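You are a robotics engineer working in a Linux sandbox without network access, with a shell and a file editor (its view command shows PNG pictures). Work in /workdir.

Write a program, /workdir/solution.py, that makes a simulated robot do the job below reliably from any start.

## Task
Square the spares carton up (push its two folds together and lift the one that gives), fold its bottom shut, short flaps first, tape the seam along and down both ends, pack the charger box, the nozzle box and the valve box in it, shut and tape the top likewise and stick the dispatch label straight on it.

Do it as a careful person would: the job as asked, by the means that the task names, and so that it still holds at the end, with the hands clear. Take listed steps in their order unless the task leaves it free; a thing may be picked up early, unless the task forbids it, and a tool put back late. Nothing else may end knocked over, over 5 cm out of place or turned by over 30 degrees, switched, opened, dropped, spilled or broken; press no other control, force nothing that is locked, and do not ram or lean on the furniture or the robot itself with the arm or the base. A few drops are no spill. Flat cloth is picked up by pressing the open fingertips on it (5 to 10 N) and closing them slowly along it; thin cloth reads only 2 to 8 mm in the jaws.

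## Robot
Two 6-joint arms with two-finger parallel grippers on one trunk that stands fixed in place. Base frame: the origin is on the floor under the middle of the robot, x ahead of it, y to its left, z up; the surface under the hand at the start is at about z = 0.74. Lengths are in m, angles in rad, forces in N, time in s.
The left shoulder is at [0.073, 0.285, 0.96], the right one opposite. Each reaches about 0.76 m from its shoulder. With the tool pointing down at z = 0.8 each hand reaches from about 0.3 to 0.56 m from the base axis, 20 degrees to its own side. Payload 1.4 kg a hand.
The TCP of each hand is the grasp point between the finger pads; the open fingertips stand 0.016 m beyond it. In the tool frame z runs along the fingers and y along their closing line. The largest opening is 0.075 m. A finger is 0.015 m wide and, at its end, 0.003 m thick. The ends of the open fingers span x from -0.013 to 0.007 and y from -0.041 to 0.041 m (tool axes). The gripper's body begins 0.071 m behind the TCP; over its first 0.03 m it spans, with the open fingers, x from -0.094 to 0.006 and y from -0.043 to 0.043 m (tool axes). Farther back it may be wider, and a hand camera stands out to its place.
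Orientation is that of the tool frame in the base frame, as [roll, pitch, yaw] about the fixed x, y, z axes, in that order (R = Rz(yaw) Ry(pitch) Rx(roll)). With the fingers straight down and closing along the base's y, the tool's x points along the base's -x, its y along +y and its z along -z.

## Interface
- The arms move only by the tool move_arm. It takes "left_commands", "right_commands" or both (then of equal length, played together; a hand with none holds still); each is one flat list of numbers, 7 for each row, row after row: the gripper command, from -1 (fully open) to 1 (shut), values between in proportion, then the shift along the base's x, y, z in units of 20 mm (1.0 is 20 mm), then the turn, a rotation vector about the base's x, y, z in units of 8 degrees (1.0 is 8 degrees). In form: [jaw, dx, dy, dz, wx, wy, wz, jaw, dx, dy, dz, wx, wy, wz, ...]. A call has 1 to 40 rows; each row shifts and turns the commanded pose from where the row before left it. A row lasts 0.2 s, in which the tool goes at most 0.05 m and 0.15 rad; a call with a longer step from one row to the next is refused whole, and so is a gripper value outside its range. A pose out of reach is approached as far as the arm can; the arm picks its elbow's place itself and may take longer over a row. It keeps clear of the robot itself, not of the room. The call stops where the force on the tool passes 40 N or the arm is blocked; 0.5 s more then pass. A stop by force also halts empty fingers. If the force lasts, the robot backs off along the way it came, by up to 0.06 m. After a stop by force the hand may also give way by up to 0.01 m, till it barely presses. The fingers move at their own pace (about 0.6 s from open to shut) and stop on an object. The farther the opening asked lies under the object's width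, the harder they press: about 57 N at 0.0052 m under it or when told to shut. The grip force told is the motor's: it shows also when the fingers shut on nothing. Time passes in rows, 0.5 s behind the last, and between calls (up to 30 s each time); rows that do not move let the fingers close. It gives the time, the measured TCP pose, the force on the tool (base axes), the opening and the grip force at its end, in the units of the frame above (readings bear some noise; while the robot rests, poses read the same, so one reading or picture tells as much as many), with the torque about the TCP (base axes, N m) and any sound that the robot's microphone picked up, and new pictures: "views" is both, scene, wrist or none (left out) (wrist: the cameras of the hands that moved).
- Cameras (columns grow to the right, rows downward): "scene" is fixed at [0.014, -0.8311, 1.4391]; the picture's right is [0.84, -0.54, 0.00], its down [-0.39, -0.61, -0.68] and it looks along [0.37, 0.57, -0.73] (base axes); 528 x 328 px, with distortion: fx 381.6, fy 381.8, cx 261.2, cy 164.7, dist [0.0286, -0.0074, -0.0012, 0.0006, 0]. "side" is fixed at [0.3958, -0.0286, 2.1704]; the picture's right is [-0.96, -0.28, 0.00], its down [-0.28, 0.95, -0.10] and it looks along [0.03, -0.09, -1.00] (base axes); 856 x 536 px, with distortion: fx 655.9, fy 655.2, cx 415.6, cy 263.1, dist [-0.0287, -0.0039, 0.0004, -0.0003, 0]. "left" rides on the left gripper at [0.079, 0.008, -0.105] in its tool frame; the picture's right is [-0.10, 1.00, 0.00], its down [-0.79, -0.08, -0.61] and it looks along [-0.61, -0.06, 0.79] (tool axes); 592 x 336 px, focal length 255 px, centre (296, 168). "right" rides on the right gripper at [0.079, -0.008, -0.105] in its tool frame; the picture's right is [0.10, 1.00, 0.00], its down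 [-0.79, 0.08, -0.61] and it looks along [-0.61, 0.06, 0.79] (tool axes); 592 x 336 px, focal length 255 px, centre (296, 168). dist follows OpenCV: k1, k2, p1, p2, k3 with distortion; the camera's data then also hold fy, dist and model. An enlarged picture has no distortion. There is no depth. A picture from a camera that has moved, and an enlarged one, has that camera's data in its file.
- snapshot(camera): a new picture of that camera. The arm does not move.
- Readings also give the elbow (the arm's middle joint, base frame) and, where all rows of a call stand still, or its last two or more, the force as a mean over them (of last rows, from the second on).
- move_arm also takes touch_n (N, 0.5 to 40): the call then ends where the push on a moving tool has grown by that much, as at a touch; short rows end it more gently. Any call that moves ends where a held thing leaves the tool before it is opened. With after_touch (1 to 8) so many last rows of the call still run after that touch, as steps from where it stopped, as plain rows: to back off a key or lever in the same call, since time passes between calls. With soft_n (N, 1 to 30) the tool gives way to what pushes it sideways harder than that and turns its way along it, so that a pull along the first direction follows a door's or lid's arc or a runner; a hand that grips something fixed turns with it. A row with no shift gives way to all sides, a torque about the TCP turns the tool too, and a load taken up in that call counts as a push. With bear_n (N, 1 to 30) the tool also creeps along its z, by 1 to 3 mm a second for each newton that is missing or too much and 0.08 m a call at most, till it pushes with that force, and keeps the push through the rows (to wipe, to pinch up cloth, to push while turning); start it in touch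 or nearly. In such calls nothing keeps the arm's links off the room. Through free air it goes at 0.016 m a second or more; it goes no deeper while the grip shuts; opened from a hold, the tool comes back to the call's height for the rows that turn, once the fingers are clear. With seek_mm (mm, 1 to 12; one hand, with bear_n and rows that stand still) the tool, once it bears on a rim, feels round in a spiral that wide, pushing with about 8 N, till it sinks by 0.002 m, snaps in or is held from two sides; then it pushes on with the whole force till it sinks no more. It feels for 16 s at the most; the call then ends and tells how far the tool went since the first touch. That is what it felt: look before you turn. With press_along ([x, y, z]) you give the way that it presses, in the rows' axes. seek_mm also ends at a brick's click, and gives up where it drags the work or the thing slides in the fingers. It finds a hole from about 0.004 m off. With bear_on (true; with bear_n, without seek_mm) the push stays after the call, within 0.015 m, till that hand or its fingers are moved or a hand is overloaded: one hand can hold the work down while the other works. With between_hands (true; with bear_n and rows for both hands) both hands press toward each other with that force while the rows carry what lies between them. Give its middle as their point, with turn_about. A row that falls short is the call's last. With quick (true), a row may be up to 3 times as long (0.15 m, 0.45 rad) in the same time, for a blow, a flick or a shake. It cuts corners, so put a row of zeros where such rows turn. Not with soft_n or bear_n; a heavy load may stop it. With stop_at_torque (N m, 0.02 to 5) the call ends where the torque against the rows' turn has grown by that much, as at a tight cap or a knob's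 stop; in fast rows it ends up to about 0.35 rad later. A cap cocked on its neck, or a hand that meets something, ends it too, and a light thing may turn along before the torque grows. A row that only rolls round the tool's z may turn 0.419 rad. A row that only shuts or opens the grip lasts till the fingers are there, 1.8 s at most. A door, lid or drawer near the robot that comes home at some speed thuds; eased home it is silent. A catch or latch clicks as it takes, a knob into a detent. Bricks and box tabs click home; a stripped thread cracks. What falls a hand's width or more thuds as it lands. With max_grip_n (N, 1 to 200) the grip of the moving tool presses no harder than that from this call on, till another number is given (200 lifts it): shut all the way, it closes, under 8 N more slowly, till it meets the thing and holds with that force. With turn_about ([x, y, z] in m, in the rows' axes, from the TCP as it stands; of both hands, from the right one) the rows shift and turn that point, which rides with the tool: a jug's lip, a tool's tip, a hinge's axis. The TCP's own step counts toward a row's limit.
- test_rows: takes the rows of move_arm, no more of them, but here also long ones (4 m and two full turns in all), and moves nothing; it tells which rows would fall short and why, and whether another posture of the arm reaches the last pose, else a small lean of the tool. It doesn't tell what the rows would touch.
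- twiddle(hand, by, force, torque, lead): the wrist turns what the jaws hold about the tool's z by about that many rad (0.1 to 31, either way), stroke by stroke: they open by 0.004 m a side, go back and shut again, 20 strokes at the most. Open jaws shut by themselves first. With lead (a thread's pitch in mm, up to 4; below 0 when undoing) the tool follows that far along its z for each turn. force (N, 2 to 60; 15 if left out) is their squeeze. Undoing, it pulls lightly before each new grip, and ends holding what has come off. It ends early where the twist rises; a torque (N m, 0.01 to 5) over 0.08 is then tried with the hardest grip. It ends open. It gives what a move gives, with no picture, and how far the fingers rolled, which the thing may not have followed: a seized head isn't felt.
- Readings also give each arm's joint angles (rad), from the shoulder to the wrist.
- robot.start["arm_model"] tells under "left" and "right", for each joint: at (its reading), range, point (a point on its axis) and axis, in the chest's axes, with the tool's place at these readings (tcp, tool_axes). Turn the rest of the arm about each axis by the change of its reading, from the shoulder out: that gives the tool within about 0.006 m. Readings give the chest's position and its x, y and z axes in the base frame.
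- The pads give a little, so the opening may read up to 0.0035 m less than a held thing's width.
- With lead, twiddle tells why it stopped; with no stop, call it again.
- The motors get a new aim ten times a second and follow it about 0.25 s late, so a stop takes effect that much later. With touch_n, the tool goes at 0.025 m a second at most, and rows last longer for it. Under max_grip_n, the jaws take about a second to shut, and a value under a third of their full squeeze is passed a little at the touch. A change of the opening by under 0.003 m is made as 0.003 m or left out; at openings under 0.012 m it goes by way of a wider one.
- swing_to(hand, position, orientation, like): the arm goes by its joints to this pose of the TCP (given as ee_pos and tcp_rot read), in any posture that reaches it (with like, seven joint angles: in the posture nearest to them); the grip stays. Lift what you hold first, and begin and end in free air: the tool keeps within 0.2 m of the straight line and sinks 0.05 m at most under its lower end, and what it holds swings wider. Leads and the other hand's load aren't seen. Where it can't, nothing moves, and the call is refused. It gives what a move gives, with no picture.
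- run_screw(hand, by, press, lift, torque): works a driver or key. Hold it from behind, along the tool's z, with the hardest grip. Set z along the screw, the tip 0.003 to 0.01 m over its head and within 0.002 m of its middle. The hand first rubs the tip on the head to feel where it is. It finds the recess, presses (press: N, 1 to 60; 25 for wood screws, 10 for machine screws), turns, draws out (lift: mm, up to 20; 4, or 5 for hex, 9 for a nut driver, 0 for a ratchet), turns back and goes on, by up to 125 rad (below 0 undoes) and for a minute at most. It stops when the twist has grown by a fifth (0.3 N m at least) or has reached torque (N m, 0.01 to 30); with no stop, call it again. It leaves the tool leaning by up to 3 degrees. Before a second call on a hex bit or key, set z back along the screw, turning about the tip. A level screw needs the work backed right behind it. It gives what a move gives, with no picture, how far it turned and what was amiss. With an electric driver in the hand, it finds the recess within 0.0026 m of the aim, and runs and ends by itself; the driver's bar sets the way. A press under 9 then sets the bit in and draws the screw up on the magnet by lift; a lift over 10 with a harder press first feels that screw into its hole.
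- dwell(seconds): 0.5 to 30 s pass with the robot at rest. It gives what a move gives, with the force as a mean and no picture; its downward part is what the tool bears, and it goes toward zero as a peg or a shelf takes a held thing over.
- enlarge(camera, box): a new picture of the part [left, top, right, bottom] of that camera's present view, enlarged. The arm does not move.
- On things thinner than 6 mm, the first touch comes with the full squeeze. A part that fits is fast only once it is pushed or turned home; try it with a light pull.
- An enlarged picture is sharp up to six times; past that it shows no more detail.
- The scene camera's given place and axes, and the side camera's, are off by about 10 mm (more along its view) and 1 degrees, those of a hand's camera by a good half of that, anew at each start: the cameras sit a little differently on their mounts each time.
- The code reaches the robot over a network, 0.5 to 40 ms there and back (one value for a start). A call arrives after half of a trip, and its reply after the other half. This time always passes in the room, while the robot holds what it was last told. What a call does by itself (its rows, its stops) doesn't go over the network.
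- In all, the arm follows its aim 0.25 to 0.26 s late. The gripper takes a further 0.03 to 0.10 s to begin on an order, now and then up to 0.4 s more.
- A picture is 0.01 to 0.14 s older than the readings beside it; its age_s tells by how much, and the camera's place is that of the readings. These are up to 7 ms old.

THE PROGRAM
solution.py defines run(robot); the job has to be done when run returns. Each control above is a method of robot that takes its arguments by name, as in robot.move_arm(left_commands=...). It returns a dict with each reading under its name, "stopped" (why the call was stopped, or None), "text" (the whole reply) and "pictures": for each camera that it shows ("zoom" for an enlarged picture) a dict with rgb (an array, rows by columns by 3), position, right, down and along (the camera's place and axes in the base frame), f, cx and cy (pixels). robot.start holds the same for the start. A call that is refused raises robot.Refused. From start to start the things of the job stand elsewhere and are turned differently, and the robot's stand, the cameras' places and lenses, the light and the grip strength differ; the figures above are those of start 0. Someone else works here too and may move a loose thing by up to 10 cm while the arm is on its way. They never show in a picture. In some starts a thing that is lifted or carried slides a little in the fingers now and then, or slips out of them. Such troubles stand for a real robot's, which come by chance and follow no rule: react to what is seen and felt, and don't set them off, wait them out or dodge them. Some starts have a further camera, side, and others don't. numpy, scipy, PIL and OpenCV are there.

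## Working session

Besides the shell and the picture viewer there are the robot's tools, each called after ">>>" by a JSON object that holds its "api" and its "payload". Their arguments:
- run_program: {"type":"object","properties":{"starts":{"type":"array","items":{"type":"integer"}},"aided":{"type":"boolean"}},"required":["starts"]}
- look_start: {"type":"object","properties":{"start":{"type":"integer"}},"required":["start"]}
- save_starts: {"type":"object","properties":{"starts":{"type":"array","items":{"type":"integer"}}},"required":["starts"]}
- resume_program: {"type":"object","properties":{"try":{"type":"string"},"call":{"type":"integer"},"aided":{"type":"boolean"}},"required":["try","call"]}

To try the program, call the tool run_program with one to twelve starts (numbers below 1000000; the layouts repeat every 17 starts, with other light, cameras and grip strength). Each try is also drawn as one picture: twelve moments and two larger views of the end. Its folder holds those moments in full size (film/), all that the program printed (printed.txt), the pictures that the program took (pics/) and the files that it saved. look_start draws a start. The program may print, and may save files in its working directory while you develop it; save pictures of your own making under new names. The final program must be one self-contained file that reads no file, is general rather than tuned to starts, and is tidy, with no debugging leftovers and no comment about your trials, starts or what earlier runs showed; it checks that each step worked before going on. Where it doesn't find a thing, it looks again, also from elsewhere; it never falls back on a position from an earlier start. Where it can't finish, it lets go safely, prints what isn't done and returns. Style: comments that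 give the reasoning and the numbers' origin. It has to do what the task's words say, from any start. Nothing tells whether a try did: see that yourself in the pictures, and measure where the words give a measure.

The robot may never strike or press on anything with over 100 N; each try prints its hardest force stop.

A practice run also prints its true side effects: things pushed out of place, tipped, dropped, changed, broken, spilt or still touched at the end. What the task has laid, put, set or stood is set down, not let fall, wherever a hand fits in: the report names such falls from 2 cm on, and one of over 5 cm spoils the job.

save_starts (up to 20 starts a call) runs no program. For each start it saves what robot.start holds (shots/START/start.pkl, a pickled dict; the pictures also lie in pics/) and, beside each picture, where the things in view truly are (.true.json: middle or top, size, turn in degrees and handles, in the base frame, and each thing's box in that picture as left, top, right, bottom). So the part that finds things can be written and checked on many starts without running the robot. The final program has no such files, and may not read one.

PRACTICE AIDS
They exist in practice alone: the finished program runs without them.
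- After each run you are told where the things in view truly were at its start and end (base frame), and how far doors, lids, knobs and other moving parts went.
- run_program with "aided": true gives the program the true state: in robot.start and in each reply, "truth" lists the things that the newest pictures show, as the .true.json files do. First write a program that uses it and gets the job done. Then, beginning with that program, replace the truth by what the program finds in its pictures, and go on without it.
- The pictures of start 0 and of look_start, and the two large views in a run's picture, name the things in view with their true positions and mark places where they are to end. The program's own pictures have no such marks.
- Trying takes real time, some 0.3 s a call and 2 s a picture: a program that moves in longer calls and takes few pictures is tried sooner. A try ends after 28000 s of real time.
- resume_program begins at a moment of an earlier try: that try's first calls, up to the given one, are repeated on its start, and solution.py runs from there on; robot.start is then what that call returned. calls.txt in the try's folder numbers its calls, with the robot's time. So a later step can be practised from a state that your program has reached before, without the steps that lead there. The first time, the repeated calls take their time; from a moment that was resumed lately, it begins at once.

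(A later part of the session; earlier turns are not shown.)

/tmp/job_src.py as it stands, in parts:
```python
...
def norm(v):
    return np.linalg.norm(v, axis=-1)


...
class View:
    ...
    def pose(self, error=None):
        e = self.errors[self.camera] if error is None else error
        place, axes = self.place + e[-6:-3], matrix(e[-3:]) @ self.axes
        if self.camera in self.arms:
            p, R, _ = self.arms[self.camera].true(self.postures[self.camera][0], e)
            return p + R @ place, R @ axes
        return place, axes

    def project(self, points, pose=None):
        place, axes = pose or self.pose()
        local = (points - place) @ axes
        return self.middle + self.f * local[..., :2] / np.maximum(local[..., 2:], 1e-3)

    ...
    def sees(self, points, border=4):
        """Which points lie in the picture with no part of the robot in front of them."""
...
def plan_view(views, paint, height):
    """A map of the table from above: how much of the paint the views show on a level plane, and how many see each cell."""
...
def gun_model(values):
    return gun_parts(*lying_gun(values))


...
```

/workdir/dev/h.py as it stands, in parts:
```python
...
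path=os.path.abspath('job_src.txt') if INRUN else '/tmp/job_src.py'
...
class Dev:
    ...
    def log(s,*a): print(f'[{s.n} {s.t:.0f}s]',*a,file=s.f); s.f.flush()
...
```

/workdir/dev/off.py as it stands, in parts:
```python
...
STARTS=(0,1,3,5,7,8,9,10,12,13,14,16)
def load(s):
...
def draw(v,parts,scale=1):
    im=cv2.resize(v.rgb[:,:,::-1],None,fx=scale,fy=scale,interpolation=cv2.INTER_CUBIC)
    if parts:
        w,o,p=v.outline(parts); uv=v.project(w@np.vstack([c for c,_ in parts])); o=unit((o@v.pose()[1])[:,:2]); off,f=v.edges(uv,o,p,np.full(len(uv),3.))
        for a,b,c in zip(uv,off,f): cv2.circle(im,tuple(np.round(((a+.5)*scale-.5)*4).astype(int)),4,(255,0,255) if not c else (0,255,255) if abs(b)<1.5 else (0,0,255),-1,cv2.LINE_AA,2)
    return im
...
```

View /workdir/pics/a.png

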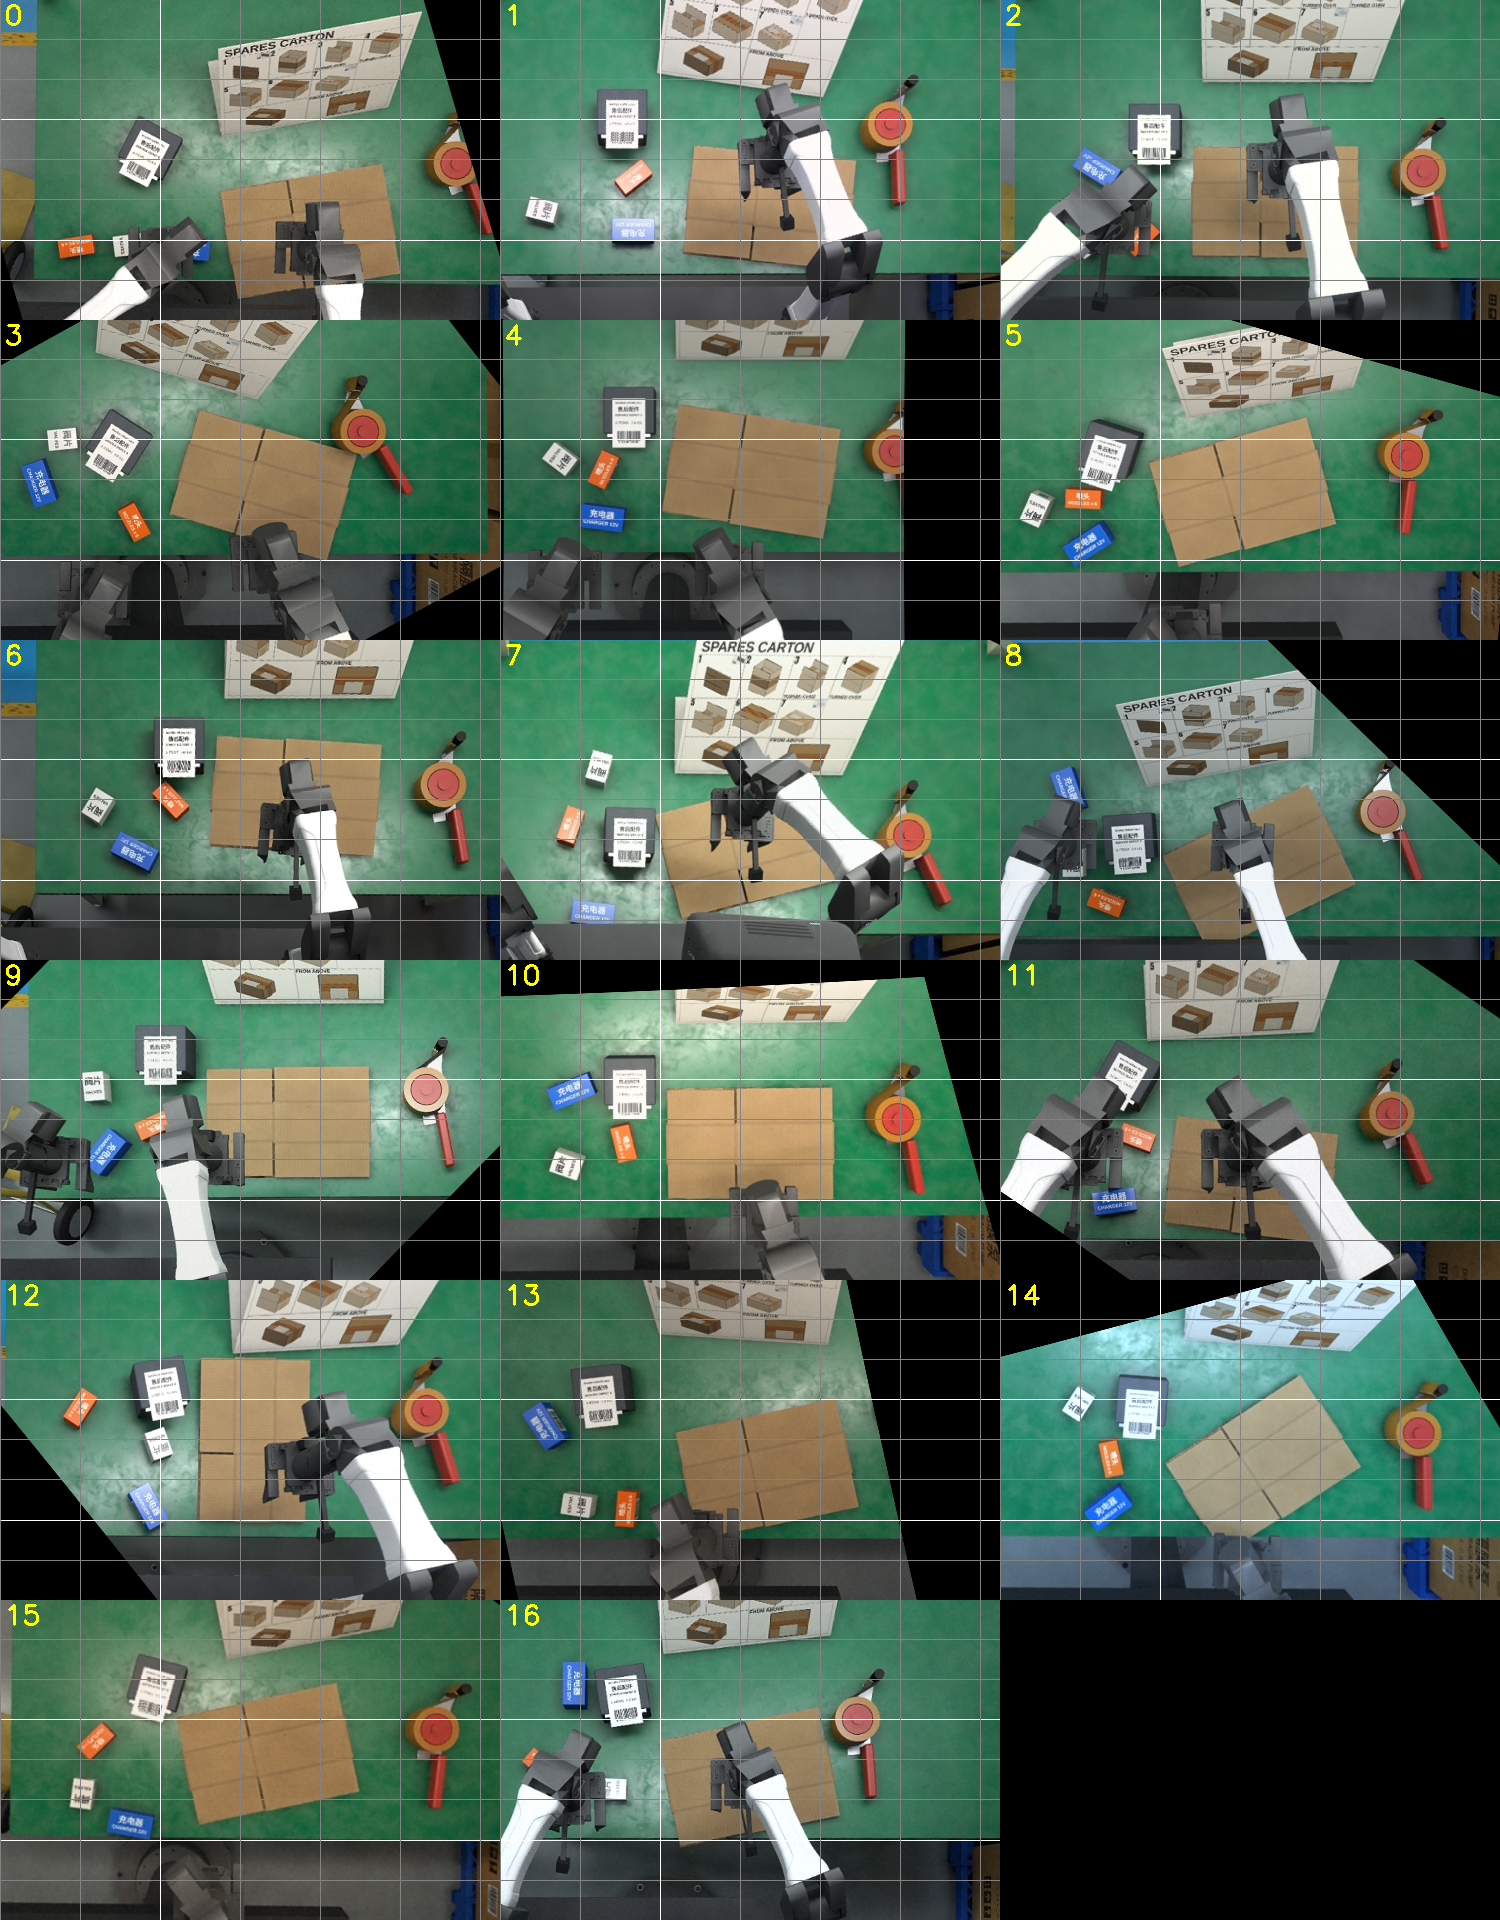

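```bash
cd /workdir/dev; cat > /tmp/g1.py <<'E'
import sys; sys.path.insert(0,'/workdir/dev')
from off import *
ims=[]
for s in (10,9,12):
    th,err,edge,V,T=pickle.load(open(f'/workdir/runs/040_start{s}/views.pkl','rb'))
    g=th['gun']; c=vec(g['x'],g['y'],.77)
    W=[v for v in V if v.sees(c[None])[0]]
    W.sort(key=lambda v:-v.f/norm(c-v.pose()[0]))
    for v in W[:3]:
        im=draw(v,gun_model(g),3); uv=v.project(c)*3; r=int(v.f/norm(c-v.pose()[0])*.2*3)
        im=cv2.copyMakeBorder(im,r,r,r,r,0); x,y=uv.astype(int)+r; ims.append(im[y-int(r*.75):y+int(r*.75),x-r:x+r])
    print(s,len(V),len(W),[v.camera for v in W[:3]],T['red tape gun'])
ims=[cv2.resize(i,(520,390)) for i in ims]
cv2.imwrite('/workdir/pics/a.png',np.vstack([np.hstack(ims[i:i+3]) for i in range(0,9,3)]))
E
python3 /tmp/g1.py
```

```text
10 40 21 ['side', 'right', 'right'] {'name': 'red tape gun', 'centre': [0.479, -0.576, 0.769], 'size': [0.307, 0.125, 0.058], 'yaw': 10.0, 'tilt': 0, 'foot_top_z': [0.74, 0.798], 'handles': [[0.39, -0.609, 0.769]]}
9 40 19 ['side', 'scene', 'right'] {'name': 'red tape gun', 'centre': [0.529, -0.676, 0.769], 'size': [0.307, 0.125, 0.058], 'yaw': 10.0, 'tilt': 0, 'foot_top_z': [0.74, 0.798], 'handles': [[0.44, -0.709, 0.769]]}
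12 34 11 ['side', 'right', 'right'] {'name': 'red tape gun', 'centre': [0.533, -0.667, 0.769], 'size': [0.307, 0.125, 0.058], 'yaw': 18.0, 'tilt': 0, 'foot_top_z': [0.74, 0.798], 'handles': [[0.449, -0.713, 0.769]]}
```

View /workdir/pics/a.png

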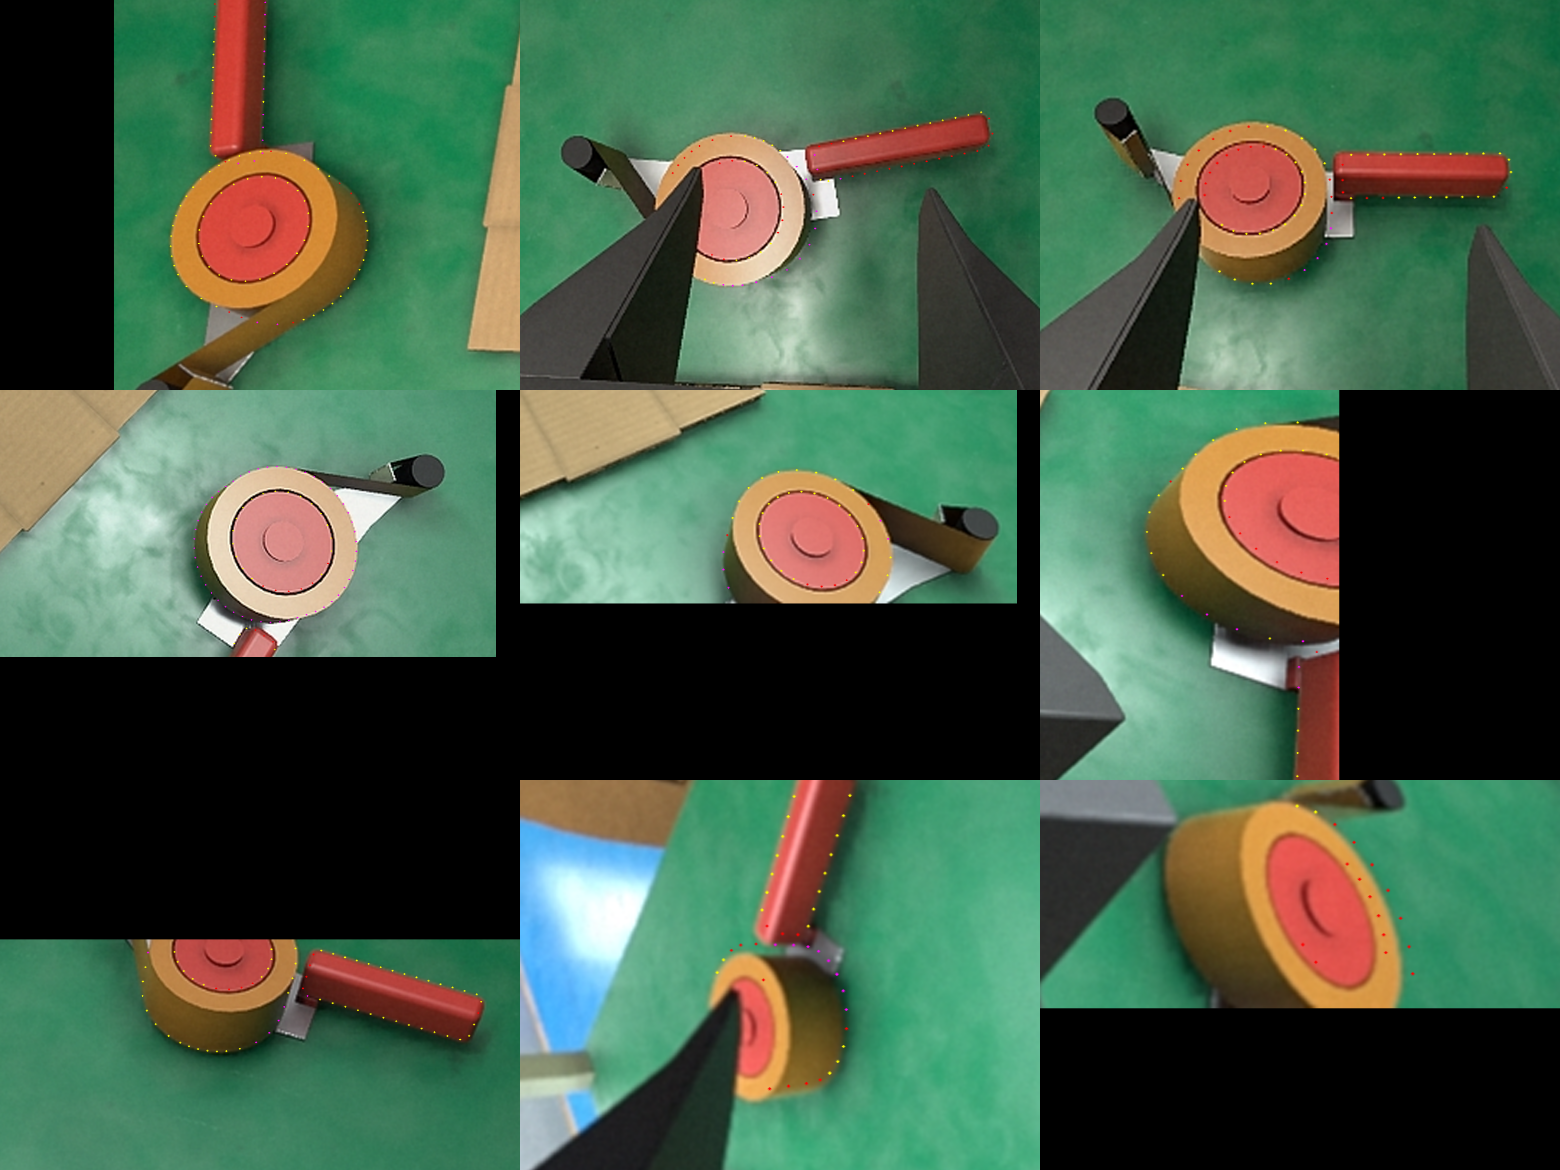

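```bash
cd /workdir/dev; cat > /tmp/g2.py <<'E'
import sys; sys.path.insert(0,'/workdir/dev')
from off import *
th,err,edge,V,T=pickle.load(open(f'/workdir/runs/040_start0/views.pkl','rb'))
print(list(th),len(V),T.get('red tape gun'),open('/workdir/runs/040_start0/log.txt').readline())
c=vec(.475,-.716,.77)
print([(i,v.camera) for i,v in enumerate(V) if v.sees(c[None])[0]])
E
python3 /tmp/g2.py; grep -n "" /workdir/runs/040_start0/calls.txt | sed -n 50,68p | cut -c1-100
```

```text
['carton', 'leaflet', 'gun', 'feeder', 'charger box', 'nozzle box', 'valve box'] 34 None [68 116s] fee 16,3,1(0.55 154) lea 20,0,-0(0.46 185) cha 15,3,-0(0.69 330) noz 12,5,1(0.62 110) val 13,3,-1(0.65 91) 0.22600000000000015 14.048634917

[(0, 'scene'), (1, 'side'), (2, 'scene'), (5, 'right'), (6, 'right'), (7, 'right'), (13, 'right'), (14, 'right'), (16, 'left'), (17, 'left'), (18, 'left'), (19, 'left'), (20, 'left'), (21, 'left'), (22, 'left'), (23, 'left'), (24, 'left'), (25, 'left'), (26, 'left'), (27, 'left'), (28, 'scene'), (29, 'side'), (30, 'right')]
50:50 75.5 s move_arm
51:51 75.6 s snapshot
52:52 76.9 s move_arm
53:53 77.0 s snapshot
54:54 78.3 s move_arm
55:55 78.3 s snapshot
56:56 84.5 s move_arm
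57:57 86.7 s enlarge
58:58 86.8 s enlarge
59:59 90.8 s move_arm
60:60 90.8 s snapshot
61:61 93.3 s move_arm
62:62 93.3 s snapshot
63:63 99.4 s move_arm
64:64 103.0 s move_arm
65:65 103.1 s snapshot
66:66 105.2 s move_arm
67:67 105.2 s snapshot
68:68 115.8 s move_arm
```

```bash
cd /workdir/dev; cat > /tmp/g3.py <<'E'
import sys; sys.path.insert(0,'/workdir/dev')
from off import *
true={0:.17,1:.21,3:.31,5:.27,7:.16,8:.15,9:.30,10:.255,12:.255,13:.27,14:.26,16:.30}
for s in STARTS:
    T,V,arms,err,c=load(s)
    V=[v for v in V if v.tag in('cal','full')][::2]
    green=plan_view(V,'table',TABLE)[0]+plan_view(V,'card',TABLE)[0]
    prof=np.median(green[:,np.abs(PLAN[0,:,1]+.2)<.45],axis=1)
    rise=np.convolve(prof,np.repeat([1,-1],10),'same')
    print(s,true[s],round(PLAN[rise[:100].argmax(),0,0],3),round(PLAN[np.argmax(prof>.6),0,0],3))
E
python3 /tmp/g3.py
```

```text
0 0.17 0.206 0.21
1 0.21 0.206 0.21
3 0.31 0.31 0.302
5 0.27 0.254 0.258
7 0.16 0.15 0.154
8 0.15 0.154 0.154
9 0.3 0.306 0.298
10 0.255 0.258 0.262
12 0.255 0.262 0.266
13 0.27 0.262 0.262
14 0.26 0.254 0.266
16 0.3 0.31 0.306
```

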